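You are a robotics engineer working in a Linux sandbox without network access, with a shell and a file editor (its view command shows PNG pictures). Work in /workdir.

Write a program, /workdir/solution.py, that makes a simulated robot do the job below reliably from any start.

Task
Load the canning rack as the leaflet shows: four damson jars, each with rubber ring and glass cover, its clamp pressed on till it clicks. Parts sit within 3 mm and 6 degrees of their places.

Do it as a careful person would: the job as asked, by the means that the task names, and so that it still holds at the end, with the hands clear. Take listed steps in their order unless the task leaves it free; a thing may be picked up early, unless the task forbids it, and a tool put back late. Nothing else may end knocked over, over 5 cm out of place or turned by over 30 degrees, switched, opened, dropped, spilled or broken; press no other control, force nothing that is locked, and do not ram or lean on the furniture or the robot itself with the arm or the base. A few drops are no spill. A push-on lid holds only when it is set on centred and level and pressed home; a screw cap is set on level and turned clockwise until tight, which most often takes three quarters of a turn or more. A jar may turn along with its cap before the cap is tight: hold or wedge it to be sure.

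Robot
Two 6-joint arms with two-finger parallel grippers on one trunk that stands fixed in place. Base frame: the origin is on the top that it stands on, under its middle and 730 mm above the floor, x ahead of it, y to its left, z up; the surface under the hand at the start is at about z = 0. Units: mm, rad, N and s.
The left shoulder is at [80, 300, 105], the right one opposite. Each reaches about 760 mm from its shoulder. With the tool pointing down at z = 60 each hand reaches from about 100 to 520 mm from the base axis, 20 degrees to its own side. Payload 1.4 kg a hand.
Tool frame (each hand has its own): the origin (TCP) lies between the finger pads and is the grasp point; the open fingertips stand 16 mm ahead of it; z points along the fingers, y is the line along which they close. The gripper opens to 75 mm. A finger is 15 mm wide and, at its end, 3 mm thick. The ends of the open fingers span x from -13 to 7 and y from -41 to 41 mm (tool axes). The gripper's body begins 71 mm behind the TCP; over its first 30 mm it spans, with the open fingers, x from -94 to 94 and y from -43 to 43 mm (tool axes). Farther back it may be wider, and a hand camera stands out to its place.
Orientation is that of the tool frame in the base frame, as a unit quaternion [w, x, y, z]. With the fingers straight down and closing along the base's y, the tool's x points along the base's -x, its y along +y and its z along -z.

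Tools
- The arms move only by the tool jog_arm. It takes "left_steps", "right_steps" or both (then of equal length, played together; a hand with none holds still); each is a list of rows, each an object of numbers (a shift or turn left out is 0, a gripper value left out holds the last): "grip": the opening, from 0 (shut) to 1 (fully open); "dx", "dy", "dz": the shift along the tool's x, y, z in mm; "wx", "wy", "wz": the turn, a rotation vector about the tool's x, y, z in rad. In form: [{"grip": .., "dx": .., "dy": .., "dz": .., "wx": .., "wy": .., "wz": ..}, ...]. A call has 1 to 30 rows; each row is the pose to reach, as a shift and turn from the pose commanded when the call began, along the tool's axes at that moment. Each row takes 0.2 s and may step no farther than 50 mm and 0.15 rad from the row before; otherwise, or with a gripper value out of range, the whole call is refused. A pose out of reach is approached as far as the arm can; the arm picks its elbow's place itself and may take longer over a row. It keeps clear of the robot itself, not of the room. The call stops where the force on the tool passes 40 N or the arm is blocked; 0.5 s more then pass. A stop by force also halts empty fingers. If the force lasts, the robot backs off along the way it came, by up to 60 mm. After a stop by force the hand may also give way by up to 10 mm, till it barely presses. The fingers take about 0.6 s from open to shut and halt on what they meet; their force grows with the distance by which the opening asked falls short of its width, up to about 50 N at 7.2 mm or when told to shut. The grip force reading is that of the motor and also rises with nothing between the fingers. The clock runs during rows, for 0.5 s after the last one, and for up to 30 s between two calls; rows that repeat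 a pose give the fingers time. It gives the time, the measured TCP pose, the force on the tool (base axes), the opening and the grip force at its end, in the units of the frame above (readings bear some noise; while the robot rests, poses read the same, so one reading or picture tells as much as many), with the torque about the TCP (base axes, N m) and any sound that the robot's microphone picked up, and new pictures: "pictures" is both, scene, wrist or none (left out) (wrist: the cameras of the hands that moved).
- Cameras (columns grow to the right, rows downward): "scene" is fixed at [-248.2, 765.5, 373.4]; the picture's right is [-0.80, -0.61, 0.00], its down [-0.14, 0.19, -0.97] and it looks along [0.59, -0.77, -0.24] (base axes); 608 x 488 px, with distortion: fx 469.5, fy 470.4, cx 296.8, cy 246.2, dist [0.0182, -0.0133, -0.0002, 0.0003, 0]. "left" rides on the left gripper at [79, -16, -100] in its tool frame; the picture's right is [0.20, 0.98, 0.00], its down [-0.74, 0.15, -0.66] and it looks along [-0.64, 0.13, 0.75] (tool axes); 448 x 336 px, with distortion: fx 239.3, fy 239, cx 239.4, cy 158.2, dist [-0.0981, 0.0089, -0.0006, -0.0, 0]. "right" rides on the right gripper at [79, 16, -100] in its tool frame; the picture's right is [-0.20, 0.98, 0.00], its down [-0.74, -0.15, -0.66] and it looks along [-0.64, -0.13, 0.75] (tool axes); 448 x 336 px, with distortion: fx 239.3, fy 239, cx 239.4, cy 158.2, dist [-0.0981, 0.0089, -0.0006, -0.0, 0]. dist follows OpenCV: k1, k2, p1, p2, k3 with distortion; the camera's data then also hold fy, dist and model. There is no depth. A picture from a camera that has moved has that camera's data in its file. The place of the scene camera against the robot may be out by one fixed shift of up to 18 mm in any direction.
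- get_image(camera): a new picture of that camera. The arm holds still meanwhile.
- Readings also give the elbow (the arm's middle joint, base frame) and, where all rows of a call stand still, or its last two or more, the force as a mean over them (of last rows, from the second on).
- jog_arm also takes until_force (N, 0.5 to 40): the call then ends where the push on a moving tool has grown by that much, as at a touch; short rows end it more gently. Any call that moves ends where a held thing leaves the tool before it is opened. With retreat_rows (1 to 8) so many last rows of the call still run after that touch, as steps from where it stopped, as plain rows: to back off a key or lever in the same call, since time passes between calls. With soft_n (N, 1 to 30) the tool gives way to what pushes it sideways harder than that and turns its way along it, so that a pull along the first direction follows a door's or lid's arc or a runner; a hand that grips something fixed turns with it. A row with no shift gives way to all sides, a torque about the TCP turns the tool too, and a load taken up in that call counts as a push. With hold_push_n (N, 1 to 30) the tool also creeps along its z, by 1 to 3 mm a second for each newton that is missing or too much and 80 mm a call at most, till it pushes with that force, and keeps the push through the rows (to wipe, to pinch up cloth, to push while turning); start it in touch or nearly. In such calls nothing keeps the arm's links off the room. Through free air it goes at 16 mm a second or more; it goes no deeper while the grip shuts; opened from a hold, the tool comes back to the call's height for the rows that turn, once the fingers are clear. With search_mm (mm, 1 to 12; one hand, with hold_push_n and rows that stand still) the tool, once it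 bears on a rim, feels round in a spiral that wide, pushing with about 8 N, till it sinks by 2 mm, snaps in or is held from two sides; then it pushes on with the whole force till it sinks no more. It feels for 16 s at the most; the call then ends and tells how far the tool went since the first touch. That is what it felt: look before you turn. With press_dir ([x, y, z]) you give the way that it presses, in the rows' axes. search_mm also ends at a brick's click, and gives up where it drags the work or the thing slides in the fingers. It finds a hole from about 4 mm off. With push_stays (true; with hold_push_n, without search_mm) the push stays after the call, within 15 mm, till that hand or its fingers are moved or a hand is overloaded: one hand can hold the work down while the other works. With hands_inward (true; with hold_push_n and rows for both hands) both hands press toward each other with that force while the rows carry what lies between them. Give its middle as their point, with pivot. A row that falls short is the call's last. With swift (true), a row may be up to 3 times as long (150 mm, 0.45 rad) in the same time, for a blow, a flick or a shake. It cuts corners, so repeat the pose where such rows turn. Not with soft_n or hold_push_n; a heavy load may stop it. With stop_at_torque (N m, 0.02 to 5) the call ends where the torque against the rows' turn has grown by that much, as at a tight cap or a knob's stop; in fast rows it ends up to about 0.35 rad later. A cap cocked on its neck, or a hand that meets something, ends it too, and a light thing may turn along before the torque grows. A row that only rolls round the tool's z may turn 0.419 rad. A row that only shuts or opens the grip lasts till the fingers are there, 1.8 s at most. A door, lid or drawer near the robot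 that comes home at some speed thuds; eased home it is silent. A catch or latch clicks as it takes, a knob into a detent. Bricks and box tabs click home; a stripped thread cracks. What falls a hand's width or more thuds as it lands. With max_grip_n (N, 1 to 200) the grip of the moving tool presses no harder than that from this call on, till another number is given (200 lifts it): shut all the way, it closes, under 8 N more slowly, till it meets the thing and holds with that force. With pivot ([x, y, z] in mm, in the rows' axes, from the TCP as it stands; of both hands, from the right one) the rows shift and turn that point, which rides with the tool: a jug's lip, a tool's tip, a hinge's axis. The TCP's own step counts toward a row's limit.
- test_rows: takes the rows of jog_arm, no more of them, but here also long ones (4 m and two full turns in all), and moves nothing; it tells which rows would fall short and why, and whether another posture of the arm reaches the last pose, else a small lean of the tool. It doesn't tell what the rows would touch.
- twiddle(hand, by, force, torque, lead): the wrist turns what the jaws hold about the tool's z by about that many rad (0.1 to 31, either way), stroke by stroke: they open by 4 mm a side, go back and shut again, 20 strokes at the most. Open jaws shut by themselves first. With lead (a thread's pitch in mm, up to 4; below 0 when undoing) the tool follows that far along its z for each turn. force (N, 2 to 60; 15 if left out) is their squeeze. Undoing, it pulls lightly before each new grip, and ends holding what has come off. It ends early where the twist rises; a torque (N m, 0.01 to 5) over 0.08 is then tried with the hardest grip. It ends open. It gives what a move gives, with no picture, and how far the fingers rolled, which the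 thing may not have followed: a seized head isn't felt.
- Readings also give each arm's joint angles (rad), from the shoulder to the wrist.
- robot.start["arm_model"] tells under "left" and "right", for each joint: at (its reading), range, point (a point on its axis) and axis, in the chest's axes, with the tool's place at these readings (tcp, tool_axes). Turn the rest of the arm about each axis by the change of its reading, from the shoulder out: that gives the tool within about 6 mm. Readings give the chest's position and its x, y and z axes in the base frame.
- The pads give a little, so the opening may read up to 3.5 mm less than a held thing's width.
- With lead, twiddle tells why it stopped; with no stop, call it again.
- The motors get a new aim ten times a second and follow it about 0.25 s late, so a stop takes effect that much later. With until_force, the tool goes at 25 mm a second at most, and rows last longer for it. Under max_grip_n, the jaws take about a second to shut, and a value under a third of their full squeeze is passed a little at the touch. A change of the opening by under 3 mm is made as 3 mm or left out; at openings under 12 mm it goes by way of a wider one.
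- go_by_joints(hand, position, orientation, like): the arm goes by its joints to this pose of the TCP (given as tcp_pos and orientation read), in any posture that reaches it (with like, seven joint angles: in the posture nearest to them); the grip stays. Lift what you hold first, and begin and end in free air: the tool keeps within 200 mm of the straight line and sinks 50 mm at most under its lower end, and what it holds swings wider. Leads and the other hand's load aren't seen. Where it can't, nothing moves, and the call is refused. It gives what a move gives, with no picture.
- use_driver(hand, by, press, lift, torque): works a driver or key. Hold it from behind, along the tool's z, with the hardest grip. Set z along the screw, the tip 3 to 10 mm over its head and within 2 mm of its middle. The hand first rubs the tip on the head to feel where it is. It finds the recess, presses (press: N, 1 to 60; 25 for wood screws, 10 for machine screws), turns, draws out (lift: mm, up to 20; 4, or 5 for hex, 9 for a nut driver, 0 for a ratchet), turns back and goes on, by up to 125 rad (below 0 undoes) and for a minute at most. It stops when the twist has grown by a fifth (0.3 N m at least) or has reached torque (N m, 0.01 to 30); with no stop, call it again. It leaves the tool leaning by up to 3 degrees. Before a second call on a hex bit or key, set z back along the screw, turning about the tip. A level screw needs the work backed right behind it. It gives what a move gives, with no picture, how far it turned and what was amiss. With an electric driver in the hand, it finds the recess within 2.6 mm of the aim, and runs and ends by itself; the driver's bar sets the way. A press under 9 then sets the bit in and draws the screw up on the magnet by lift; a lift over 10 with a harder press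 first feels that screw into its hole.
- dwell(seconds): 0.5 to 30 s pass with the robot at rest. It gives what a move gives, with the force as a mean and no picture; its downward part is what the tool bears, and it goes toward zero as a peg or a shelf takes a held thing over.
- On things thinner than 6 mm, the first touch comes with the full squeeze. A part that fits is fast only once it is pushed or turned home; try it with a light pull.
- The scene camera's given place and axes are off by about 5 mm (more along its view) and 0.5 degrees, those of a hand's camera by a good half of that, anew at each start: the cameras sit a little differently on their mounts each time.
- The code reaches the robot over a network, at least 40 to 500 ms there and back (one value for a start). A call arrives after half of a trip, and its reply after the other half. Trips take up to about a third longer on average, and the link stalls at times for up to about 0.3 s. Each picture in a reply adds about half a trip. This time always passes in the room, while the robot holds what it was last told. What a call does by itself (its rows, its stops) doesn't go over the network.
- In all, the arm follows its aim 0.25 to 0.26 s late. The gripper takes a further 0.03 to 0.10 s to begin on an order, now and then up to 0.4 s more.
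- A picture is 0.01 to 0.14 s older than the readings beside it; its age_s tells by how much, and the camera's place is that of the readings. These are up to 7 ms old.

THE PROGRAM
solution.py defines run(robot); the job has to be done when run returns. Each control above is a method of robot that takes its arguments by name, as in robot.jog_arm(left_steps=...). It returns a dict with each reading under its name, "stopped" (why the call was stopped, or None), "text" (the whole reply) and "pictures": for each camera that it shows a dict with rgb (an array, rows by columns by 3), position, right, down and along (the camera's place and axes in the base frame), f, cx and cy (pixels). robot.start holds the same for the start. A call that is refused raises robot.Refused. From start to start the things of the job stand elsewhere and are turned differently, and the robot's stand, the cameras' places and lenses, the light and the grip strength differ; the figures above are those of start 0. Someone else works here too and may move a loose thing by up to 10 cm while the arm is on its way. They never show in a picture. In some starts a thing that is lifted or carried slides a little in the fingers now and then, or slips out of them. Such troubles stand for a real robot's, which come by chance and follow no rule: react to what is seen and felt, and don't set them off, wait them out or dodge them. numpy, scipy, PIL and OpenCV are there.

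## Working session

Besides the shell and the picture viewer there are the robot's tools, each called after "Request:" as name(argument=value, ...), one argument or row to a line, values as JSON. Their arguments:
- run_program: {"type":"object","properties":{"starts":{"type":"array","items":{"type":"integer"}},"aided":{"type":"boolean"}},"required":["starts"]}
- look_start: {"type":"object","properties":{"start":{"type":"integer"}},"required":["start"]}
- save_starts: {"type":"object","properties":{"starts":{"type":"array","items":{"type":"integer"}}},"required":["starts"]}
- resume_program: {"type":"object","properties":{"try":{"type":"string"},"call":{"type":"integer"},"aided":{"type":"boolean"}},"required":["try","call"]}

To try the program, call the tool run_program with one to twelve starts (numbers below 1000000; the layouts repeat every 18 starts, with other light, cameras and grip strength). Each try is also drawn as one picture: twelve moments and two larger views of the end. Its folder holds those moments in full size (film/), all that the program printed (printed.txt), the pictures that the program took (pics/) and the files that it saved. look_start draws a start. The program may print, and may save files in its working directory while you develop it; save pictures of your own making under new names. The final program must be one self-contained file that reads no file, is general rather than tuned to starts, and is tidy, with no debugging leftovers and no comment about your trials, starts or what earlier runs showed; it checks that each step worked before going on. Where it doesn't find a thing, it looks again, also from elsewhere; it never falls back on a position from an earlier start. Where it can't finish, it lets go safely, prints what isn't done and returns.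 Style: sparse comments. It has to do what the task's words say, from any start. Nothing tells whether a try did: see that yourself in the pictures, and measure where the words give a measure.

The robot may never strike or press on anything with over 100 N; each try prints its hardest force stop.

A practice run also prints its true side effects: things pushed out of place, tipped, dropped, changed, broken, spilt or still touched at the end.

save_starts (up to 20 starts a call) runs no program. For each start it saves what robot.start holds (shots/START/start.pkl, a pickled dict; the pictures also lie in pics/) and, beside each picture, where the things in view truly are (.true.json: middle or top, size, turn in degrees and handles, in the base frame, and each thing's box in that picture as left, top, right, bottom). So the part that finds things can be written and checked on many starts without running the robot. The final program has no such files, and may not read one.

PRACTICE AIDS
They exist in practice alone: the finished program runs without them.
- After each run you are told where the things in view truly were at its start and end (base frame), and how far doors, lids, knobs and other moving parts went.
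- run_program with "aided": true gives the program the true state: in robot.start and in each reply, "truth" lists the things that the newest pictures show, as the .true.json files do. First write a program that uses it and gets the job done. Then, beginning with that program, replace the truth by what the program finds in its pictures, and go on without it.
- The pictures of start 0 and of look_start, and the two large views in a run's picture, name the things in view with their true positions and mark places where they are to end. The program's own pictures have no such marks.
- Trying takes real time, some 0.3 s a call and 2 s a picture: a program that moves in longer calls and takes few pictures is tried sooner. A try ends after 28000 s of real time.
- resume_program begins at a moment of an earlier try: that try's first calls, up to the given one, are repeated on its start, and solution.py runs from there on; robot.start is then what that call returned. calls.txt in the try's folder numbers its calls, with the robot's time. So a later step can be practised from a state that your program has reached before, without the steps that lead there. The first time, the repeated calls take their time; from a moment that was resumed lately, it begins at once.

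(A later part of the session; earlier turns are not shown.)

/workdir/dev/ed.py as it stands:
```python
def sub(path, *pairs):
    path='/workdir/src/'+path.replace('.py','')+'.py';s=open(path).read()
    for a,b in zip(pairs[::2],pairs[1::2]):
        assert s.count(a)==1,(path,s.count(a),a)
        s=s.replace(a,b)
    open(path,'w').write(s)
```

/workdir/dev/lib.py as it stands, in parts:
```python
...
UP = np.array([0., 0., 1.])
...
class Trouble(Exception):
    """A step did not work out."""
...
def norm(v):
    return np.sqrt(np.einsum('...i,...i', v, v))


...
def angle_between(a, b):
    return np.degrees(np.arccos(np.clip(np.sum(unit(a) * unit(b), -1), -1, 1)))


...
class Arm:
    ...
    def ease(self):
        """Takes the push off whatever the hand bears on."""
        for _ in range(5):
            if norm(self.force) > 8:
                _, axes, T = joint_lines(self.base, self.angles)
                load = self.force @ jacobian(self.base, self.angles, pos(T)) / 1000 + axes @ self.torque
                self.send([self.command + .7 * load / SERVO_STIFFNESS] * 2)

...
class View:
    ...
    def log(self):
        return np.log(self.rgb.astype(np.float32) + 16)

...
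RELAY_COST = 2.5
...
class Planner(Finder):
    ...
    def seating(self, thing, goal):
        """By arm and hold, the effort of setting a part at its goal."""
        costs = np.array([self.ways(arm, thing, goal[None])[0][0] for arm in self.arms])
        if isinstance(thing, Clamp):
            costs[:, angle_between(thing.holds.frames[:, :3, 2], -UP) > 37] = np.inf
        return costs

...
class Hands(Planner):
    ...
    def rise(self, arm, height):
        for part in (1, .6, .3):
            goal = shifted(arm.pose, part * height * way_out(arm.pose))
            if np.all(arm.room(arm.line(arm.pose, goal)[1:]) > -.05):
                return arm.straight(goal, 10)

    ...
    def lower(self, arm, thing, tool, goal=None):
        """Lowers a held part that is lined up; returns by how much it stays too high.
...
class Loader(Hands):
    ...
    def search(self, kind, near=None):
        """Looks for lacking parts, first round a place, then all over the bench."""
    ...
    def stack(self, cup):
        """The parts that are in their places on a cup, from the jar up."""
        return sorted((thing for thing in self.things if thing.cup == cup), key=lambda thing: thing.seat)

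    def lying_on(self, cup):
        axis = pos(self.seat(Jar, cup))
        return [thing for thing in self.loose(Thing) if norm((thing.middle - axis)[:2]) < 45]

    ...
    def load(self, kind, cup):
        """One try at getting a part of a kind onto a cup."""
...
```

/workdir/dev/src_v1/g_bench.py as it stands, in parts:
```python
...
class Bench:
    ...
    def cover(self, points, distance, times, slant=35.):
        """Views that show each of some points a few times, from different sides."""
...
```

```bash
cd /workdir && python3 - <<'E'
import re,glob
tot=0
for f in sorted(glob.glob('runs/03[2-6]*/out.txt')+glob.glob('runs/043*/out.txt')):
    L=open(f).read().split('\n'); on=False
    for l in L:
        if 'cover seen' in l: on=True
        elif on and '] down' in l:
            on=False; tot+=1
            h=float(re.search(r'down \[(.*?)\]',l).group(1).split()[2])
            if h>5: print(f.split('/')[1],l[:150])
print(tot)
E
python3 - <<'E'
import re
for f,lo,hi in (('043_start115',985,1235),('043_start123',1120,1175)):
  for l in open(f'/workdir/runs/{f}/out.txt'):
    m=re.match(r'\[(\d+)\]',l)
    if m: n=int(m.group(1))
    if lo<=n<=hi and re.search('press|set |pull|---|down|TROUBLE|check|in hand',l): print(l.rstrip()[:170])
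  print()
E
```

```text
034_start55 [769] down [ 0.9   0.48 22.13] [0.9 0.5 1.3] TRUE [380.0, 3.0, 109.0] t1 y90.0
034_start68 [2557] down [ 1.06  1.39 22.08] [0.4 0.1 1. ] TRUE [326.0, 104.0, 111.0] t1 y90.0
043_start112 [913] down [ 1.96  1.82 23.29] [3.9 1.7 1.6] TRUE [428.0, -50.0, 111.0] t1 y90.0
043_start112 [1005] down [ 0.72  0.79 21.38] [ 0.1 -0.8  0.5] TRUE [326.0, 54.0, 110.0] t3 y90.0
043_start121 [1075] down [-3.65 -4.42 17.1 ] [-0.2 -0.1 16.9] TRUE [323.0, -109.0, 102.0] t8 y90.0
043_start121 [1090] down [-3.32 -4.14 13.16] [ 2.5  0.3 10.7] TRUE [321.0, -108.0, 102.0] t1 y90.0
043_start122 [1180] down [ 1.27  1.51 22.94] [ 0.  -1.3  1.6] TRUE [428.0, 0.0, 111.0] t1 y90.0
043_start122 [1260] down [ 0.85  0.85 23.44] [1.4 1.7 0.9] TRUE [327.0, 102.0, 110.0] t1 y-91.0
108
[986] down [-0.42  0.37  2.44] [0.8 0.5 4.6] TRUE [325.0, -47.0, 91.0] t1 y90.0
[994] set [-0.62  0.13  2.01] [-2.7 -2.8  1.8] TRUE [325.0, -47.0, 91.0] t1 y90.0
[995] press 12.0 [ 0.6  0.  13.9] 1.16 set() TRUE [325.0, -47.0, 91.0] t1 y90.0
[997] press 20.0 [ 1.3  0.7 20.7] 3.42 set() TRUE [325.0, -47.0, 91.0] t1 y90.0
[999] press 27.0 [ 0.9  1.2 26. ] 7.79 set() TRUE [325.0, -47.0, 90.0] t1 y90.0
[1003] pull False 9.91 TRUE [322.0, -48.0, 100.0] t1 y90.0
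[1007] set [ 0.11 -0.26 -0.28] [-1.6 -2.2  1.1] TRUE [329.0, -47.0, 91.0] t1 y90.0
[1008] press 12.0 [ 1.3  0.  14.4] 1.67 set() TRUE [329.0, -47.0, 91.0] t1 y90.0
[1010] press 20.0 [-0.9 -1.  21. ] 3.27 set() TRUE [329.0, -47.0, 91.0] t1 y90.0
[1012] press 27.0 [-1.7 -1.  25.9] 8.8 set() TRUE [330.0, -47.0, 91.0] t1 y90.0
[1016] pull False 7.94 TRUE [328.0, -48.0, 99.0] t1 y90.0
[1020] set [-0.07 -0.37 -1.03] [-1.6 -1.8  0.7] TRUE [322.0, -47.0, 90.0] t1 y90.0
[1021] press 12.0 [-0.1 -0.4 13.4] 1.64 set() TRUE [322.0, -47.0, 90.0] t1 y90.0
[1023] press 20.0 [ 1.3 -0.1 21.4] 4.08 set() TRUE [322.0, -47.0, 90.0] t1 y90.0
[1025] press 27.0 [-1.2 -0.4 25.4] 8.75 set() TRUE [322.0, -47.0, 90.0] t1 y90.0
[1029] pull False 9.47 TRUE [321.0, -46.0, 99.0] t1 y90.0
[1032] set [-0.22  0.29  0.87] [-2.5 -1.5 -0.4] TRUE [325.0, -47.0, 91.0] t1 y90.0
[1033] press 12.0 [ 0.4 -0.3 11.8] 2.49 set() TRUE [325.0, -47.0, 90.0] t1 y90.0
[1035] press 20.0 [ 0.1  0.6 18.8] 3.41 set() TRUE [325.0, -47.0, 90.0] t1 y90.0
[1037] press 27.0 [-1.3  0.6 23.4] 7.67 set() TRUE [326.0, -47.0, 90.0] t1 y90.0
[1039] press 34.0 [ 0.4 -1.3 29.6] 9.92 set() TRUE [326.0, -47.0, 90.0] t1 y90.0
[1043] pull False 11.71 TRUE [325.0, -47.0, 102.0] t1 y90.0
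[1043] TROUBLE Trouble the clamp did not snap on
[1048] in hand 0.71 [-0.97 -0.04  0.13] [-0.11  0.04  0.12] gap 62.6 at [ 496.1  -339.19   51.54] TRUE [497.0, -341.0, 51.0] t1 y89.0
[1056] down [-0.05 -0.11  3.11] [-0.4 -0.2  1. ] TRUE [498.0, -339.0, 31.0] t2 y90.0
[1071] check cover [-3.42  1.02  1.25] 4.63 0.8 TRUE [320.0, -47.0, 92.0] t6 y164.0
[1092] check cover [-0.26  1.12 -0.15] 0.27 0.71 TRUE [324.0, -46.0, 90.0] t0 y167.0
[1109] --- clamp [ 192.44 -200.98   13.02] left hold 18 lean 32.41 stop (array([257.01,  58.96,  19.  ]), np.float64(90.0))
[1129] in hand 0.76 [ 1.42 -0.    0.52] [-0.21  1.01  0.19] gap 64.3 at [257.12  65.96  41.17] TRUE [256.0, 64.0, 42.0] t90 y-3.0
[1134] down [-0.62  0.1  -0.32] [-3.   1.9  5.2] TRUE [256.0, 65.0, 20.0] t90 y-2.0
[1136] --- clamp [257.01  65.96  19.  ] right hold 40 lean 44.0 stop (array([ 286.24, -504.07,   35.5 ]), np.float64(0.0))
[1150] in hand 0.58 [ 0.23 -0.08 -0.11] [-0.1   0.19  0.17] gap 62.6 at [ 287.54 -504.23   47.47] TRUE [288.0, -505.0, 45.0] t0 y120.0
[1157] down [ 0.67 -0.25  2.77] [-0.5  2.1  2.2] TRUE [287.0, -503.0, 29.0] t1 y120.0
[1159] --- clamp [ 286.24 -504.07   28.5 ] right hold 47 lean 12.0 stop None
[1177] in hand 0.78 [0.09 0.26 1.62] [-0.07  0.86  0.39] gap 13.2 at [325.78 -45.86 134.7 ] TRUE [325.0, -48.0, 134.0] t1 y-89.0
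[1185] down [ 0.33 -0.2   1.54] [2.1 2.9 2.7] TRUE [325.0, -48.0, 90.0] t1 y-90.0
[1188] set [ 0.35 -0.17  1.43] [-1.2 -1.5 -0.3] TRUE [325.0, -48.0, 91.0] t1 y-90.0
[1189] press 12.0 [ 1.3  1.7 14.7] 2.12 set() TRUE [325.0, -48.0, 90.0] t1 y-90.0
[1191] press 20.0 [ 1.3  2.1 22. ] 5.14 set() TRUE [324.0, -48.0, 90.0] t1 y-90.0
[1193] press 27.0 [ 1.   2.  26.5] 7.46 set() TRUE [324.0, -48.0, 90.0] t1 y-90.0
[1197] pull False 10.3 TRUE [323.0, -49.0, 101.0] t1 y-90.0
[1199] set [-0.31  0.02  1.04] [-1.8 -0.8 -0.3] TRUE [328.0, -47.0, 92.0] t1 y-90.0
[1200] press 12.0 [-1.1  0.  11.3] 3.58 set() TRUE [327.0, -48.0, 90.0] t1 y-90.0
[1202] press 20.0 [ 0.1  0.2 21.7] 3.84 set() TRUE [327.0, -48.0, 90.0] t1 y-90.0
[1204] press 27.0 [ 1.   1.6 28. ] 6.88 set() TRUE [328.0, -48.0, 90.0] t1 y-91.0
[1208] pull False 11.73 TRUE [328.0, -49.0, 102.0] t1 y-91.0
[1211] set [-0.33  0.06 -0.03] [-2.2 -1.4 -1.7] TRUE [321.0, -48.0, 90.0] t1 y-91.0
[1212] press 12.0 [ 1.4  1.4 13.3] 2.12 set() TRUE [321.0, -48.0, 90.0] t1 y-91.0
[1214] press 20.0 [ 0.   0.9 21.4] 3.29 set() TRUE [321.0, -48.0, 90.0] t1 y-91.0
[1216] press 27.0 [-0.1  0.8 24.7] 7.47 set() TRUE [321.0, -48.0, 90.0] t1 y-91.0
[1220] pull False 10.65 TRUE [320.0, -49.0, 101.0] t1 y-90.0
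[1227] set [ 0.02 -0.14 -0.08] [-1.9 -1.4  0.6] TRUE [324.0, -48.0, 90.0] t1 y-90.0
[1228] press 12.0 [ 0.2  0.4 12.3] 2.09 set() TRUE [324.0, -48.0, 90.0] t1 y-90.0
[1230] press 20.0 [ 1.7  0.8 21.7] 3.8 set() TRUE [324.0, -48.0, 90.0] t1 y-90.0
[1232] press 27.0 [-0.4 -0.8 25.1] 8.7 set() TRUE [324.0, -48.0, 90.0] t1 y-90.0
[1234] press 34.0 [-0.2  0.7 32.9] 10.03 set() TRUE [324.0, -48.0, 90.0] t1 y-90.0

[1125] down [0.17 0.29 1.  ] [-1.5 -0.1  4. ] TRUE [326.0, -53.0, 91.0] t2 y90.0
[1131] set [ 0.24 -0.09  1.17] [-0.9  0.   1.5] TRUE [325.0, -53.0, 91.0] t2 y90.0
[1132] press 12.0 [ 0.  -1.4 12.5] 2.24 set() TRUE [325.0, -53.0, 91.0] t1 y90.0
[1134] press 20.0 [ 0.4  1.  20.6] 4.89 set() TRUE [325.0, -53.0, 91.0] t2 y90.0
[1136] press 27.0 [-0.4  0.  23.3] 10.34 set() TRUE [325.0, -53.0, 91.0] t2 y90.0
[1140] pull False 12.79 TRUE [324.0, -53.0, 104.0] t1 y90.0
[1142] set [-0.22  0.21 -0.57] [-2.  -1.8  0.9] TRUE [329.0, -52.0, 91.0] t2 y90.0
[1143] press 12.0 [-0.7 -0.8 14.1] 2.47 set() TRUE [329.0, -53.0, 91.0] t1 y90.0
[1145] press 20.0 [-1.4  0.1 21.1] 5.28 set() TRUE [329.0, -53.0, 91.0] t2 y90.0
[1147] press 27.0 [ 0.1 -0.5 25.1] 10.26 set() TRUE [329.0, -53.0, 91.0] t2 y89.0
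[1151] pull False 10.03 TRUE [328.0, -53.0, 100.0] t1 y89.0
[1153] set [ 0.2   0.27 -0.63] [-1.4 -2.3  0.4] TRUE [322.0, -52.0, 91.0] t1 y89.0
[1154] press 12.0 [ 0.4  0.4 14.9] 2.42 set() TRUE [322.0, -52.0, 90.0] t1 y89.0
[1156] press 20.0 [-0.9  0.7 20.4] 5.63 set() TRUE [322.0, -53.0, 90.0] t1 y89.0
[1158] press 27.0 [-0.4 -0.2 23.7] 10.19 set() TRUE [322.0, -53.0, 90.0] t1 y89.0
[1162] pull False 12.14 TRUE [321.0, -54.0, 102.0] t1 y90.0
[1169] set [-0.37 -0.13 -0.16] [-1.5 -1.   0.2] TRUE [325.0, -52.0, 91.0] t2 y90.0
[1170] press 12.0 [-0.7  0.2 13.5] 2.05 set() TRUE [325.0, -52.0, 91.0] t2 y90.0
[1172] press 20.0 [-0.8 -0.9 20.2] 4.83 set() TRUE [325.0, -52.0, 91.0] t2 y90.0
[1174] press 27.0 [-0.2  0.5 25.3] 10.01 set() TRUE [325.0, -52.0, 91.0] t2 y90.0
```

```bash
cd /workdir && cat > dev/tr2.py <<'E'
import pickle,sys,re,numpy as np
R,N=pickle.load(open(f'/workdir/runs/{sys.argv[1]}/log.pkl','rb'));p=np.array(sys.argv[2:4],float);last={}
for i in range(int(sys.argv[4]),int(sys.argv[5])+1):
    n,kw,d=R[i];out=[]
    for t in d.get('truth') or []:
        k=t['name'][:9]
        if np.linalg.norm(np.array(t['centre'])[:2]-p)<30 and ('clamp' not in t['name']) and t['centre'][2]>40:
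            v=(tuple(int(x) for x in t['centre']),t['tilt'])
            if last.get(k)!=v: out.append((k,*v)); last[k]=v
    h=re.findall('heard:.*',d['text'])
    if out or h: print(i,out,h)
E
python3 dev/tr2.py 043_start115 325 -47 700 1330 | cut -c1-200 | head -60; echo; python3 dev/tr2.py 043_start123 325 -53 700 1330 | cut -c1-200 | head -40
```

```text
700 [('glass jar', (325, -46, 90), 0), ('damson ja', (326, -47, 53), 0), ('rubber se', (326, -46, 83), 0)] []
853 [] ['heard: snap']
929 [] ['heard: snap']
986 [('glass jar', (318, -47, 92), 6), ('damson ja', (324, -47, 53), 0), ('rubber se', (325, -47, 83), 0)] []
992 [('glass jar', (318, -47, 91), 6)] []
994 [('glass jar', (318, -47, 92), 6)] []
995 [('glass jar', (318, -47, 91), 6), ('rubber se', (325, -47, 84), 1)] []
996 [('glass jar', (319, -47, 91), 6), ('rubber se', (325, -47, 83), 0)] []
997 [('rubber se', (325, -47, 83), 1)] []
998 [('glass jar', (319, -47, 92), 6), ('rubber se', (325, -47, 83), 0)] []
999 [('glass jar', (319, -47, 91), 6)] []
1000 [('glass jar', (319, -47, 92), 6)] []
1002 [('glass jar', (318, -47, 92), 6)] []
1007 [('glass jar', (319, -47, 92), 6)] []
1008 [('glass jar', (319, -47, 91), 5)] []
1009 [('glass jar', (319, -47, 92), 5)] []
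1010 [('glass jar', (319, -47, 91), 5), ('rubber se', (325, -47, 84), 1)] []
1011 [('glass jar', (319, -47, 92), 5), ('rubber se', (325, -47, 83), 0)] []
1012 [('glass jar', (319, -47, 91), 5), ('rubber se', (325, -47, 84), 1)] []
1013 [('glass jar', (319, -47, 92), 5), ('rubber se', (325, -47, 83), 0)] []
1015 [('glass jar', (319, -47, 92), 6)] []
1017 [('glass jar', (319, -47, 91), 6)] []
1018 [('glass jar', (319, -47, 92), 6)] []
1021 [('glass jar', (319, -47, 91), 6), ('rubber se', (325, -47, 84), 1)] []
1022 [('glass jar', (319, -47, 92), 6), ('rubber se', (325, -47, 83), 0)] []
1023 [('glass jar', (319, -47, 91), 6), ('rubber se', (325, -47, 84), 1)] []
1024 [('glass jar', (319, -47, 92), 6), ('rubber se', (325, -47, 83), 1)] []
1025 [('glass jar', (319, -47, 91), 6), ('rubber se', (325, -47, 84), 1)] []
1026 [('glass jar', (319, -47, 92), 6)] []
1027 [('rubber se', (325, -47, 83), 0)] []
1030 [('glass jar', (319, -46, 92), 6)] []
1032 [('glass jar', (320, -47, 92), 6), ('damson ja', (325, -47, 53), 0), ('rubber se', (326, -47, 83), 0)] []
1033 [('glass jar', (320, -47, 91), 6), ('rubber se', (326, -47, 84), 1)] []
1034 [('glass jar', (320, -47, 92), 6), ('rubber se', (326, -47, 83), 0)] []
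1035 [('glass jar', (320, -47, 91), 6), ('rubber se', (326, -47, 84), 1)] []
1036 [('glass jar', (320, -47, 92), 5), ('rubber se', (326, -47, 83), 0)] []
1037 [('glass jar', (320, -47, 91), 5), ('rubber se', (326, -47, 84), 1)] []
1038 [('glass jar', (320, -47, 92), 5), ('rubber se', (326, -47, 83), 0)] []
1039 [('glass jar', (320, -47, 91), 5), ('rubber se', (326, -47, 83), 1)] []
1040 [('glass jar', (320, -47, 92), 5), ('rubber se', (326, -47, 83), 0)] []
1042 [('glass jar', (320, -47, 92), 6)] []
1082 [('glass jar', (324, -46, 90), 0), ('damson ja', (324, -47, 53), 0), ('rubber se', (325, -47, 83), 0)] []
1184 [('glass jar', (324, -47, 90), 0)] []
1185 [('glass jar', (324, -48, 90), 0), ('damson ja', (325, -48, 53), 0), ('rubber se', (325, -48, 83), 0)] []
1189 [('glass jar', (324, -49, 90), 0)] []
1190 [('glass jar', (324, -48, 90), 0)] []
1191 [('glass jar', (324, -49, 90), 0)] []
1193 [('damson ja', (324, -48, 53), 0)] []
1198 [('glass jar', (324, -48, 90), 0)] []
1200 [('damson ja', (325, -48, 53), 0)] []
1201 [('damson ja', (324, -48, 53), 0)] []
1202 [('damson ja', (325, -48, 53), 0)] []
1209 [('damson ja', (324, -48, 53), 0)] []
1216 [('rubber se', (325, -49, 83), 0)] []
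1217 [('rubber se', (325, -48, 83), 0)] []
1223 [('glass jar', (324, -47, 90), 0)] []
1224 [('glass jar', (324, -48, 90), 0)] []
1225 [('glass jar', (325, -47, 90), 0), ('damson ja', (325, -48, 53), 0)] []
1228 [('glass jar', (325, -48, 90), 0), ('damson ja', (324, -48, 53), 0)] []
1229 [('damson ja', (325, -48, 53), 0)] []

700 [('damson ja', (326, -51, 53), 0), ('rubber se', (326, -51, 83), 0)] []
734 [('glass jar', (323, -48, 115), 0)] []
735 [('glass jar', (324, -52, 116), 0)] []
737 [('glass jar', (326, -52, 100), 0)] []
738 [('glass jar', (326, -52, 99), 0)] []
740 [('glass jar', (324, -49, 96), 1)] []
742 [('glass jar', (324, -50, 96), 1)] []
743 [('glass jar', (326, -52, 96), 0)] []
744 [('glass jar', (324, -49, 96), 1)] []
745 [('glass jar', (325, -51, 99), 1)] []
746 [('glass jar', (325, -51, 91), 2), ('rubber se', (325, -51, 83), 0)] []
747 [('damson ja', (326, -52, 53), 0), ('glass jar', (327, -53, 90), 0), ('rubber se', (326, -52, 83), 0)] []
855 [] ['heard: snap']
929 [] ['heard: snap']
1044 [] ['heard: snap']
1125 [('damson ja', (325, -53, 53), 0), ('glass jar', (319, -53, 92), 5), ('rubber se', (324, -52, 83), 0)] []
1132 [('rubber se', (324, -52, 83), 1)] []
1133 [('rubber se', (324, -52, 83), 0)] []
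1134 [('rubber se', (324, -52, 84), 1)] []
1135 [('rubber se', (324, -52, 83), 0)] []
1137 [('rubber se', (325, -52, 83), 0)] []
1139 [('rubber se', (324, -52, 83), 0)] []
1142 [('glass jar', (319, -53, 92), 6)] []
1143 [('glass jar', (319, -53, 92), 5)] []
1145 [('rubber se', (325, -52, 83), 0)] []
1146 [('glass jar', (319, -53, 92), 6)] []
1147 [('glass jar', (319, -53, 92), 5)] []
1149 [('glass jar', (319, -53, 92), 6)] []
1153 [('glass jar', (319, -52, 92), 6)] []
1154 [('glass jar', (319, -53, 91), 6)] []
1155 [('glass jar', (319, -53, 92), 6)] []
1156 [('glass jar', (319, -53, 91), 6)] []
1157 [('glass jar', (319, -53, 92), 6)] []
1158 [('glass jar', (319, -53, 91), 6)] []
1159 [('glass jar', (319, -53, 92), 6)] []
1163 [('glass jar', (319, -52, 92), 6)] []
1169 [('damson ja', (324, -52, 53), 0), ('glass jar', (318, -52, 92), 6), ('rubber se', (324, -52, 83), 0)] []
1170 [('glass jar', (318, -52, 91), 6)] []
1171 [('glass jar', (318, -52, 92), 6)] []
1172 [('glass jar', (318, -52, 91), 6)] []
```

```bash
cd /workdir && python3 - <<'E'
import re,glob,collections
S=collections.defaultdict(list)
for f in sorted(glob.glob('runs/03[0-6]*/out.txt')+glob.glob('runs/043*/out.txt')):
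    hold=None;n=0;cur=None
    for l in open(f):
        m=re.search(r'--- clamp .* (left|right) hold (\d+) lean ([\d.]+) stop None',l)
        if m: cur=[f.split('/')[1],l.split()[0],int(m.group(2)),0,None,None]; 
        if cur:
            m=re.search(r'in hand \S+ \[(.*?)\].*gap (\S+)',l)
            if m and cur[5] is None: cur[5]=(m.group(1).split(),m.group(2))
            m=re.search(r'\] press (\S+)',l)
            if m: cur[3]+=1; cur[4]=m.group(1)
            if 'KEPT' in l:
                if cur[3]: S[cur[2]].append(cur)
                cur=None
for k in sorted(S):
    print(k,len(S[k]),S[k][0][5][1],sorted(c[3] for c in S[k]))
for k in S:
    if k>40:
        for c in S[k]: print(c)
E
python3 dev/tr2.py 043_start115 325 -47 1230 1500 | cut -c1-200 | head; python3 - <<'E'
import re
for f,lo,hi in (('043_start115',1235,1500),):
  for l in open(f'/workdir/runs/{f}/out.txt'):
    m=re.match(r'\[(\d+)\]',l)
    if m: n=int(m.group(1))
    if lo<=n<=hi and re.search('press|set |pull|---|TROUBLE|check',l): print(l.rstrip()[:170])
  print()
E
```

```text
0 10 62.9 [1, 1, 1, 1, 2, 2, 2, 2, 2, 2]
2 109 62.9 [1, 1, 1, 1, 1, 1, 1, 1, 1, 1, 1, 1, 1, 1, 1, 1, 1, 1, 1, 1, 1, 1, 1, 1, 1, 1, 2, 2, 2, 2, 2, 2, 2, 2, 2, 2, 2, 2, 2, 2, 2, 2, 2, 2, 2, 2, 2, 2, 2, 2, 2, 2, 2, 2, 2, 2, 2, 2, 2, 2, 2, 2, 2, 2, 2, 2, 2, 2, 2, 2, 2, 2, 2, 2, 2, 2, 2, 2, 2, 2, 2, 2, 2, 2, 2, 2, 2, 2, 2, 2, 2, 2, 2, 2, 2, 2, 2, 2, 3, 3, 3, 3, 5, 6, 6, 6, 6, 10, 13]
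4 36 63.0 [1, 1, 1, 1, 1, 1, 1, 2, 2, 2, 2, 2, 2, 2, 2, 2, 2, 2, 2, 2, 2, 2, 2, 2, 2, 2, 2, 2, 2, 3, 3, 3, 5, 5, 7, 13]
5 1 62.8 [2]
6 7 62.9 [1, 2, 2, 2, 3, 3, 3]
47 2 13.2 [2, 13]
48 7 13.0 [1, 2, 2, 2, 3, 8, 8]
49 2 13.0 [3, 12]
['033_start39', '[1540]', 48, 2, '20.0', (['0.44', '-0.05', '0.25'], '13.0')]
['033_start39', '[1822]', 48, 2, '20.0', (['0.35', '0.09', '0.75'], '13.1')]
['033_start50', '[1242]', 48, 1, '12.0', (['0.25', '0.02', '0.85'], '13.1')]
['033_start53', '[1909]', 48, 8, '34.0', (['0.28', '0.08', '0.9'], '13.0')]
['033_start53', '[3077]', 48, 8, '34.0', (['0.78', '-0.01', '0.84'], '13.1')]
['034_start68', '[2466]', 48, 3, '27.0', (['-0.53', '0.11', '0.63'], '13.0')]
['043_start122', '[1229]', 48, 2, '20.0', (['0.2', '0.18', '0.86'], '13.2')]
['033_start48', '[2381]', 49, 12, '34.0', (['-0.11', '0.03', '0.31'], '13.0')]
['043_start113', '[957]', 49, 3, '27.0', (['0.74', '0.11', '0.64'], '13.1')]
['043_start115', '[1159]', 47, 13, '34.0', (['0.09', '0.26', '1.62'], '13.2')]
['043_start123', '[1235]', 47, 2, '20.0', (['0.7', '-0.15', '0.23'], '13.3')]
1230 [('glass jar', (325, -48, 90), 0), ('damson ja', (324, -48, 53), 0), ('rubber se', (325, -48, 83), 0)] []
1231 [('damson ja', (325, -48, 53), 0)] []
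1234 [('damson ja', (324, -48, 53), 0)] []
1235 [('damson ja', (325, -48, 53), 0)] []
1237 [('glass jar', (324, -48, 90), 0)] []
1290 [('glass jar', (325, -49, 90), 0), ('damson ja', (325, -49, 53), 0), ('rubber se', (326, -49, 83), 0)] []
1293 [('glass jar', (323, -48, 90), 0), ('damson ja', (324, -48, 53), 0), ('rubber se', (324, -48, 83), 0)] []
1296 [] ['heard: snap']
1336 [] ['heard: snap']
[1238] pull False 10.39 TRUE [324.0, -49.0, 101.0] t1 y-90.0
[1238] TROUBLE Trouble the clamp did not snap on
[1260] check cover [-0.3  -0.57  0.42] 0.31 0.74 TRUE [324.0, -48.0, 90.0] t0 y170.0
[1269] --- clamp [ 497.78 -340.97   29.  ] right hold 6 lean 36.0 stop None
[1293] set [0.01 0.2  1.08] [-0.4 -0.6  0.1] TRUE [324.0, -48.0, 90.0] t0 y91.0
[1294] press 12.0 [ 1.   0.9 13. ] 2.72 set() TRUE [324.0, -48.0, 89.0] t0 y91.0
[1296] press 20.0 [ 0.9  0.8 20.5] 7.21 {'snap'} TRUE [324.0, -48.0, 88.0] t0 y91.0
[1305] --- clamp [ 376.35 -503.79   28.18] right hold 0 lean 0.01 stop None
[1333] set [0.19 0.18 0.59] [-0.4  0.1  4. ] TRUE [325.0, -152.0, 89.0] t0 y-90.0
[1334] press 12.0 [ 1.9  0.7 16.4] 1.65 set() TRUE [325.0, -152.0, 89.0] t0 y-90.0
[1336] press 20.0 [ 0.3 -0.7 21.7] 3.43 {'snap'} TRUE [324.0, -152.0, 88.0] t0 y-90.0
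Traceback (most recent call last):
  File "/workdir/dev/tr2.py", line 4, in <module>
    n,kw,d=R[i];out=[]
           ~^^^
IndexError: list index out of range
```

```bash
cd /workdir && cp -r src dev/src_v6 && python3 - <<'E'
import sys; sys.path.insert(0,'dev')
from ed import sub
sub('j_job', '''            if self.lower(arm, thing, tool, goal) < thing.standoff:
                return
            arm.ease()
            self.rise(arm, 14 + thing.sunk / 2)
''', '''            left = self.lower(arm, thing, tool, goal)
            if left < thing.standoff:
                return
            if isinstance(thing, Clamp) and left < thing.sunk - 4:
                raise Trouble('the cover is in the way of the clamp')
            arm.ease()
            self.rise(arm, 14 + thing.sunk / 2)
''',
'''        """Takes strays off a cup, and after a mishap there checks the part that the next is to lie on."""''',
'''        """Takes strays off a cup; before a clamp or after a mishap, checks the part that the next is to lie on."""''',
'''        if cup in self.upset and self.stack(cup) and not self.lying_on(cup):''',
'''        if (kind is Clamp or cup in self.upset) and self.stack(cup) and not self.lying_on(cup):''')
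sub('h_plan', '''            costs[:, angle_between(thing.holds.frames[:, :3, 2], -UP) > 37] = np.inf
''', '''            costs[:, angle_between(thing.holds.frames[:, :3, 2], -UP) > 37] = np.inf
            # Fingers that pinch its back would bear on the cover.
            costs[:, thing.holds.widths < 20] += 2 * RELAY_COST
''')
E
diff -r src dev/src_v6; cat src/h_find.py; cat src/g_bench.py
```

```text
diff -r src/h_plan.py dev/src_v6/h_plan.py
71,72d70
<             # Fingers that pinch its back would bear on the cover.
<             costs[:, thing.holds.widths < 20] += 2 * RELAY_COST
diff -r src/j_job.py dev/src_v6/j_job.py
151,152c151
<             left = self.lower(arm, thing, tool, goal)
<             if left < thing.standoff:
---
>             if self.lower(arm, thing, tool, goal) < thing.standoff:
154,155d152
<             if isinstance(thing, Clamp) and left < thing.sunk - 4:
<                 raise Trouble('the cover is in the way of the clamp')
303c300
<         """Takes strays off a cup; before a clamp or after a mishap, checks the part that the next is to lie on."""
---
>         """Takes strays off a cup, and after a mishap there checks the part that the next is to lie on."""
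307c304
<         if (kind is Clamp or cup in self.upset) and self.stack(cup) and not self.lying_on(cup):
---
>         if cup in self.upset and self.stack(cup) and not self.lying_on(cup):


# ------------------------------------------------------------ finding things

MAP_STEP = 2.5


def seek(thing, views, T, spread, pivot, count=1200):
    """The frame near T at which a part's outline best fits the views, and the share of it that does.

    spread is as for fit_outline."""
    if not views:
        raise Missing(f'the {thing.name} is out of sight')
    rng = np.random.default_rng(0)
    spread = np.diag(spread) if np.ndim(spread) == 1 else spread
    outlines = [thing.outline(view, T) for view in views]
    best = np.zeros((1, spread.shape[1]))
    for size, blur in ((1.2, 2), (.45, 1.3), (.2, 1)):
        x = np.r_[best, best[rng.integers(len(best), size=count)] + rng.normal(0, size, (count, best.shape[1]))]
        frames = moved(T, x @ spread.T, pivot)
        scores = np.mean([edge_score(view, outline, frames, blur) for view, outline in zip(views, outlines)], 0)
        order, best = np.argsort(.006 * np.sum(x * x, 1) - scores), []
        for k in order[:200]:
            if len(best) < 8 and all(norm(x[k] - b) > size for b in best):
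                best.append(x[k])
        best = np.array(best)
    fits = [fit_outline(views, thing.outline, T, spread, (2.5, 2, 1.5), pivot, spread @ x, .08) for x in best[:3]]
    return max(zip(fits, best), key=lambda f: f[0][1] - .005 * f[1] @ f[1])[0]


def blurred(image, mm):
    return cv2.GaussianBlur(image, (0, 0), mm / MAP_STEP)


def hoop(radius, width):
    g = np.arange(-18, 19) * MAP_STEP
    weights = np.exp(-((np.hypot(g, g[:, None]) - radius) / width) ** 2)
    return weights / weights.sum()


def likeness(kind, colour, seen):
    """A map that peaks where a part of some kind may lie, from one picture laid flat on the bench."""
    r, g, b = np.moveaxis(colour, -1, 0)
    if kind is Jar:
        return blurred(np.clip(np.minimum(r - g, b - g + .1), 0, .4) * seen, 13)
    if kind is Ring:
        return cv2.filter2D(np.clip(np.minimum(r - g - .25, g - b), 0, .3) * seen, -1, hoop(25.7, 5.5) - hoop(25.7, 11))
    if kind is Cover:
        return cv2.filter2D(np.clip(g - r, -.05, .2) * seen, -1, hoop(25, 5.5) - hoop(25, 11))
    x, y = np.gradient(r + g + b)
    weight = cv2.erode(seen, np.ones((3, 3))) / (x * x + y * y + .1)
    xx, xy, yy = (blurred(v * weight, 13) for v in (x * x, x * y, y * y))
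    return cv2.filter2D((xx + yy) / 2 - np.hypot((xx - yy) / 2, xy), -1, hoop(24, 14))


def clear_views(views, point, count):
    """The nearest views that have most of a point's surroundings in sight."""
    def merit(view):
        return np.mean(view.open_at(view.project(point + circle(28, 0, 12)))) ** 3 / norm(pos(view.camera) - point)

    return sorted((view for view in views if merit(view) > 1 / 1000), key=merit)[-count:]


class Finder(Bench):
    def floor(self, points):
        own = (points - pos(self.rack)) @ rot(self.rack)
        level = BOARD_Z * np.all(np.abs(own[..., :2]) < BOARD_HALF, -1)
        level = np.where(norm(own[..., :2]) < PLATE_RADIUS, PLATE_Z, level)
        for thing in self.things:
            if thing.cup is not None:
                top = thing.T[2, 3] + (Ring.seat if isinstance(thing, Jar) else thing.high)
                level = np.maximum(level, top * (norm((points - thing.middle)[..., :2]) < thing.radius))
        return level

    def unobstructed(self, view, sought=None):
        """A view without the known parts, other than a sought one and those that it may lie on."""
        for thing in self.things:
            if sought is None or (thing is not sought and norm((thing.middle - sought.middle)[:2]) > 55):
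                view = view.without(apply(thing.T, thing.corners))
        return view

    def balance(self, views):
        """Takes the board's colour as each camera's grey."""
        points = self.ground(20, -20) + [0, 0, BOARD_Z - PLATE_Z]
        for arm in self.arms:
            pixels = [(view, view.project(points)) for view in views if view.arm is arm]
            arm.tint = np.median(np.concatenate([sample(view.log, uv)[view.open_at(uv)] for view, uv in pixels]), 0)

    def spots(self, kind, views, count, level=None):
        """The likeliest places for a kind of part, leaving out those of parts already known."""
        axes = (np.arange(-half - 150, half + 150, MAP_STEP) for half in BOARD_HALF)
        own = np.stack(np.meshgrid(*axes, [0], indexing='ij'), -1)[:, :, 0]
        points = apply(self.rack, own)
        points[..., 2] = kind.usual_level if level is None else level
        fixed = self.furniture + self.fixtures * (kind is Clamp)
        taken = [(solid, z, 12) for solid in fixed for z in (2, 22)]
        taken += [(thing.solid(), thing.middle[2], 8) for thing in self.things]
        free = np.all([solid.distance(points * [1, 1, 0] + [0, 0, z]) > margin for solid, z, margin in taken], 0)
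        beyond = np.max(np.abs(own[..., :2]) - BOARD_HALF, -1)
        plain = free & ((kind is not Clamp) | ((np.abs(beyond) > 4) & (beyond < 125)))
        total, weight = np.zeros(free.shape), 1.
        for view in views:
            uv = view.project(points)
            seen = (view.open_at(uv) & (norm(points - pos(view.camera)) < 450)).astype(np.float32)
            if seen.any():
                total += likeness(kind, sample(view.log, uv) - view.arm.tint.astype(np.float32), seen * plain)
                weight += blurred(seen, 13)
        merit = free * (beyond < 108) * total / weight * np.where(norm(own) < PLATE_RADIUS + 25, .25, 1)
        places = []
        while len(places) < count and merit.max() > kind.faint:
            places.append(points[np.unravel_index(merit.argmax(), merit.shape)])
            merit = merit * (norm(points - places[-1]) > 38)
        return places

    def edges_near(self, place, reach):
        """Directions along the board's edges near a place, with the board to their left."""
        own = apply(inv(self.rack), [place])[0]
        return [np.cross(UP, self.rack[:3, k] * np.sign(own[k]))
                for k in (0, 1) if abs(abs(own[k]) - BOARD_HALF[k]) < reach]

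    def postures(self, kind, place):
        """Turns and lifts with which a part may lie at a place, also leaning on the board's edge."""
        leans = [turn(edge * np.radians(lean)) for edge in self.edges_near(place, 42) for lean in kind.leans]
        return kind.postures + [(lean @ R, 0) for lean in leans for R, lift in kind.postures if not lift]

    def doubt(self, thing, mm):
        """By how much a resting part may be off the frame that it is thought to have."""
        spin = 0 if thing.tilt < 4 and not isinstance(thing, Clamp) else 20 if isinstance(thing, Ring) else 4
        if thing.level and not self.edges_near(thing.middle, 25):
            return [mm, mm, .6, .2, .2, spin]
        return [mm, mm, 1.5, 4, 4, spin]

    def recognise(self, kind, place, views, reach):
        """The part of some kind that best fits the views near a place, its score, and that of its best rival."""
        thing, views = kind(frame(place)), clear_views(views, place, 6)
        if not views:
            return thing, 0., 0.
        steps = np.arange(-reach, reach + 1, 3.)
        places = np.array([place + [x, y, 0] for x, y in product(steps, steps) if np.hypot(x, y) <= reach + 1])
        found = []
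        for R, lift in self.postures(kind, place):
            frames = frame(places - R @ thing.centre, R)
            skin = apply(frames, thing.skin)
            frames[:, 2, 3] += (self.floor(skin) - skin[..., 2]).max(1) + lift
            middle, scores = frames[len(frames) // 2], 0
            for view in views:
                blur = round(1000 / norm(place - pos(view.camera))) / 2
                outline = thing.outline(view, middle)[::2]
                uv, normals = place_outline(view, outline, middle)
                ends = view.project(apply(frames, [thing.centre]))
                scores = scores + support(view, outline, uv + ends - ends[len(ends) // 2], normals, blur)
            found.append((scores.max(), frames[scores.argmax()]))
        fits = []
        for _, T in sorted(found, key=lambda f: -f[0]):
            if len(fits) < 5 and all(thing.apart(T, F) > 6 for F, _, _ in fits):
                fits.append((T, *self.refine(thing, views, T)))
        _, thing.T, score = max(fits, key=lambda f: f[2])
        return thing, score, max([s for _, T, s in fits if thing.apart(T, thing.T) > 7], default=0.)

    def refine(self, thing, views, T):
        thing.T = T
        T, _ = seek(thing, views, T, self.doubt(thing, 2), thing.middle, 300)
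        return T, np.mean([thing.score(view, T) for view in views])

    def close_views(self, thing):
        return self.views_of(thing.middle + circle(35, 0, 6), (175, 215), 3, 50)

    def inspect(self, thing, margin=0.):
        """Finds from close by how a part lies; tells whether it is there."""
        views, place = [], thing.middle
        for _ in range(2):
            views += [self.unobstructed(view, thing) for view in self.close_views(thing)]
            seen, score, rival = self.recognise(type(thing), place, views, 21)
            say('inspect', thing.name, len(views), score, rival, seen.middle, seen.tilt, TRUTH(seen, self.arms[0], 0, 1))
            if score > thing.likely + .08 and (score > rival + .08 or isinstance(thing, (Ring, Cover))):
                break
        if score > thing.likely + margin:
            thing.T = seen.T
        return score > thing.likely + margin


# ---------------------------------------------------------------- the bench

BOARD_HALF = (165., 462.)


class Bench:
    """The robot with what it knows of the things before it."""

    def __init__(self, robot):
        self.sounds = set()
        self.arms = [Arm(robot, side, self.sounds) for side in ('left', 'right')]
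        self.rng = np.random.default_rng(1)
        self.rack = None
        self.things, self.fixtures = [], []
        self.unknown_height = 100.
        self.sightings = []

    def other(self, arm):
        return self.arms[arm is self.arms[0]]

    @property
    def furniture(self):
        """The robot's mast and feet, and the leaflet."""
        mast = frame(MAST[0], aligning(UP, MAST[1] - MAST[0]))
        solids = [Solid(frame([15, 0, 0]), 0, 70, 55), Solid(mast, 0, 900, 32)]
        solids += [Solid(arm.nominal_base, -105, -101, 0, (40, 102)) for arm in self.arms]
        if self.rack is None:
            return solids + [Solid(frame([800, 0, 0]), 0, 300, 0, (290, 900))]
        foot = self.rack @ frame([BOARD_HALF[0] + 8, 345, -PLATE_Z], about(1, .61))
        return solids + [Solid(foot @ frame([90, 0, 0]), -20, 335, 0, (90, 228))]

    def solids(self, skip=()):
        solids = [Solid(frame(), -500, self.unknown_height, 3000)] + self.furniture
        if self.rack is not None:
            solids.append(Solid(self.rack, -100, BOARD_Z - PLATE_Z, 0, BOARD_HALF))
            solids.append(Solid(self.rack, -8, CUP_HEIGHT, PLATE_RADIUS))
            solids += [Solid(self.rack @ frame([0, y, 0]), 0, 56 - PLATE_Z, 0, (32, 6)) for y in (-110, 110)]
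        return solids + self.fixtures + [thing.solid() for thing in self.things if thing not in skip]

    def space(self, arm, skip=(), gap=None, held=None):
        other = self.other(arm)
        return Space(arm, self.solids(skip), arm_balls(other, other.parked, OPENING), gap, held)

    def travel(self, arm, goal, space=None, speed=35.):
        """Through free air to the given joint angles."""
        other = self.other(arm)
        space = space or self.space(arm)
        space = Space(arm, space.solids, arm_balls(other, other.angles, other.gap), space.gap, space.held)
        for _ in range(3):
            path = space.route(arm.angles, goal, self.rng)
            if path is None:
                raise Trouble('no clear way')
            arm.aim = None
            if arm.follow(path[1:] if len(path) > 1 else path, speed):
                return
        raise Trouble('the arm was stopped on its way')

    def park(self, arm):
        if np.abs(arm.angles - arm.parked).max() > .1:
            self.travel(arm, arm.parked)

    def vantages(self, arm, target, distance, slant=40., spread=(50, 25), count=3000, margin=25):
        """Joint poses from which the camera has the target in the clear part of its picture."""
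        rng = self.rng
        heading, lean = rng.uniform(0, 2 * np.pi, count), np.radians(slant) * np.sqrt(rng.uniform(0, 1, count))
        ray = np.c_[np.sin(lean) * np.cos(heading), np.sin(lean) * np.sin(heading), -np.cos(lean)]
        aim = unit(np.c_[rng.uniform(-1, 1, (count, 2)) * spread / 239 + [-.04, -.33], np.ones(count)])
        R = turn(ray * rng.uniform(0, 2 * np.pi, (count, 1))) @ aligning(aim, ray)
        a = arm.solve(frame(target - ray * rng.uniform(*distance, (count, 1)), R) @ inv(arm.mount))
        a = a[(arm.room(a) > .08) & (np.abs(a[:, 4]) < .8)][:300]
        return a[self.space(arm).clearance(a) > margin] if len(a) else a

    def look_from(self, arm, choices):
        """A view from the first of the joint poses that the arm can get to."""
        for a in choices[:5]:
            try:
                self.travel(arm, a)
                return arm.look()
            except Trouble:
                continue
        return None

    def views_of(self, points, distance, times, slant=35.):
        """Views that show each of some points a few times, from different sides."""
        poses, owners, eyes, shown = [], [], [], []
        for arm in self.arms:
            targets = points[self.rng.integers(len(points), size=6000)]
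            a = self.vantages(arm, targets, distance, slant, count=len(targets))
            cameras = forward(arm.base, a) @ arm.mount
            view = arm.view or arm.look()
            poses += list(a)
            owners += [arm] * len(a)
            eyes += list(pos(cameras))
            shown += list(view.open_at(view.project(apply(inv(cameras), points), np.eye(4))))
        if not poses:
            return []
        rays = np.array(eyes)[:, None] - points
        worth = np.array(shown) * np.clip((1.45 * distance[1] - norm(rays)) / (.45 * distance[1]), 0, 1)
        rays, need, picked = unit(rays), np.full(len(points), float(times)), []
        while len(picked) < 40:
            gain = np.minimum(worth, need) @ need
            k = gain.argmax()
            if gain[k] < max(.4, len(points) / 60):
                break
            picked.append(k)
            need = np.maximum(need - worth[k], 0)
            worth = worth * np.minimum(norm(rays - rays[k]) / .6 + (worth[k] < .3), 1)
        views = []
        for arm in sorted(self.arms, key=lambda arm: -norm(arm.angles - arm.parked)):
            own = [poses[k] for k in picked if owners[k] is arm]
            if own:
                self.park(self.other(arm))
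                views += self.tour(arm, own)
        return views

    def tour(self, arm, poses):
        views = []
        while poses:
            a = poses.pop(int(np.argmin(norm(poses - arm.angles))))
            views += filter(None, [self.look_from(arm, [a])])
        return views

    def ground(self, step, margin):
        """A grid over the board and the table round it."""
        reach = np.array(BOARD_HALF) + margin
        points = apply(self.rack, [[x, y, 0] for x, y in product(*(np.arange(-r, r + 1, step) for r in reach))])
        near = np.min([norm(points - pos(arm.base)) for arm in self.arms], 0) < 680
        free = np.all([solid.distance(points + [0, 0, 40]) > 0 for solid in self.furniture], 0)
        return points[near & free & (points[:, 0] > 50)]

    def note_rack(self, view):
        T = sight_rack(view, self.rack)
        if T is not None:
            self.sightings.append((view, inv(view.camera) @ T))

    def find_rack(self, arm):
        for x, y in product((360, 260, 460), (0, 180, -180, 360, -360)):
            choices = self.vantages(arm, np.array([x, y, PLATE_Z]), (230, 300))
            view = self.look_from(arm, choices[np.argsort(norm(choices - arm.angles))])
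            T = view and sight_rack(view)
            if T is not None:
                return max((T @ frame(R=about(2, k * np.pi / 2)) for k in range(4)), key=lambda F: F[0, 0])
        return None

    def tune(self):
        """Find the rack, and by it each arm's errors."""
        for arm in self.arms[::-1]:
            self.park(arm)
        views = []
        for arm in self.arms:
            if self.rack is None:
                T = self.find_rack(arm)
                if T is None:
                    self.park(arm)
                    continue
                self.rack = frame([T[0, 3], T[1, 3], PLATE_Z], about(2, np.arctan2(T[1, 0], T[0, 0])))
            choices = self.vantages(arm, pos(self.rack), (190, 290), 45)
            picked = [choices[np.argmin(norm(choices - arm.angles))]]
            while len(picked) < 7:
                apart = norm((choices[:, None] - picked) * [1, 2, 2, 1.5, 1, .5]).min(1)
                picked.append(choices[np.argsort(-apart)[len(choices) // 20]])
            own = self.tour(arm, picked)
            arm.mount = find_mount(own)
            for view in own:
                view.update()
                self.note_rack(view)
            self.rack = calibrate(self.arms, self.sightings, self.rack)
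            say('tune', arm.side, len(self.sightings), pos(self.rack), np.degrees(arm.offsets))
            self.park(arm)
            views += own
        if not self.sightings:
            raise Trouble('the rack was not found')
        for view in views:
            view.update()
        return views
```

```bash
cd /workdir && cat dev/build.sh dev/sum.sh && dev/build.sh && python3 -c "import solution"
```

```text
#!/bin/sh
# build.sh [extra files]: dev build (extra files may override run)
cd /workdir
cat src/*.py dev/aid.py "$@" dev/rec.py > solution.py
(cat src/*.py; echo 'say=note=keep=TRUTH=lambda *a,**k:None') > dev/lib.py
python3 -m py_compile solution.py
#!/bin/sh
# sum.sh runprefix : troubles of each start
cd /workdir; for d in runs/$1_start*; do echo "== ${d#runs/} $(tail -1 $d/out.txt)"; grep -E 'TROUBLE|GONE|SLID|blocked|Error' $d/out.txt | sed "s/TROUBLE //; s/Trouble(//; s/Missing(//; s/[')]//g; s/  */ /g; s/the //g" | cut -c1-${2:-70} | head -${3:-14} | tr '\n' ';'; echo; done
```

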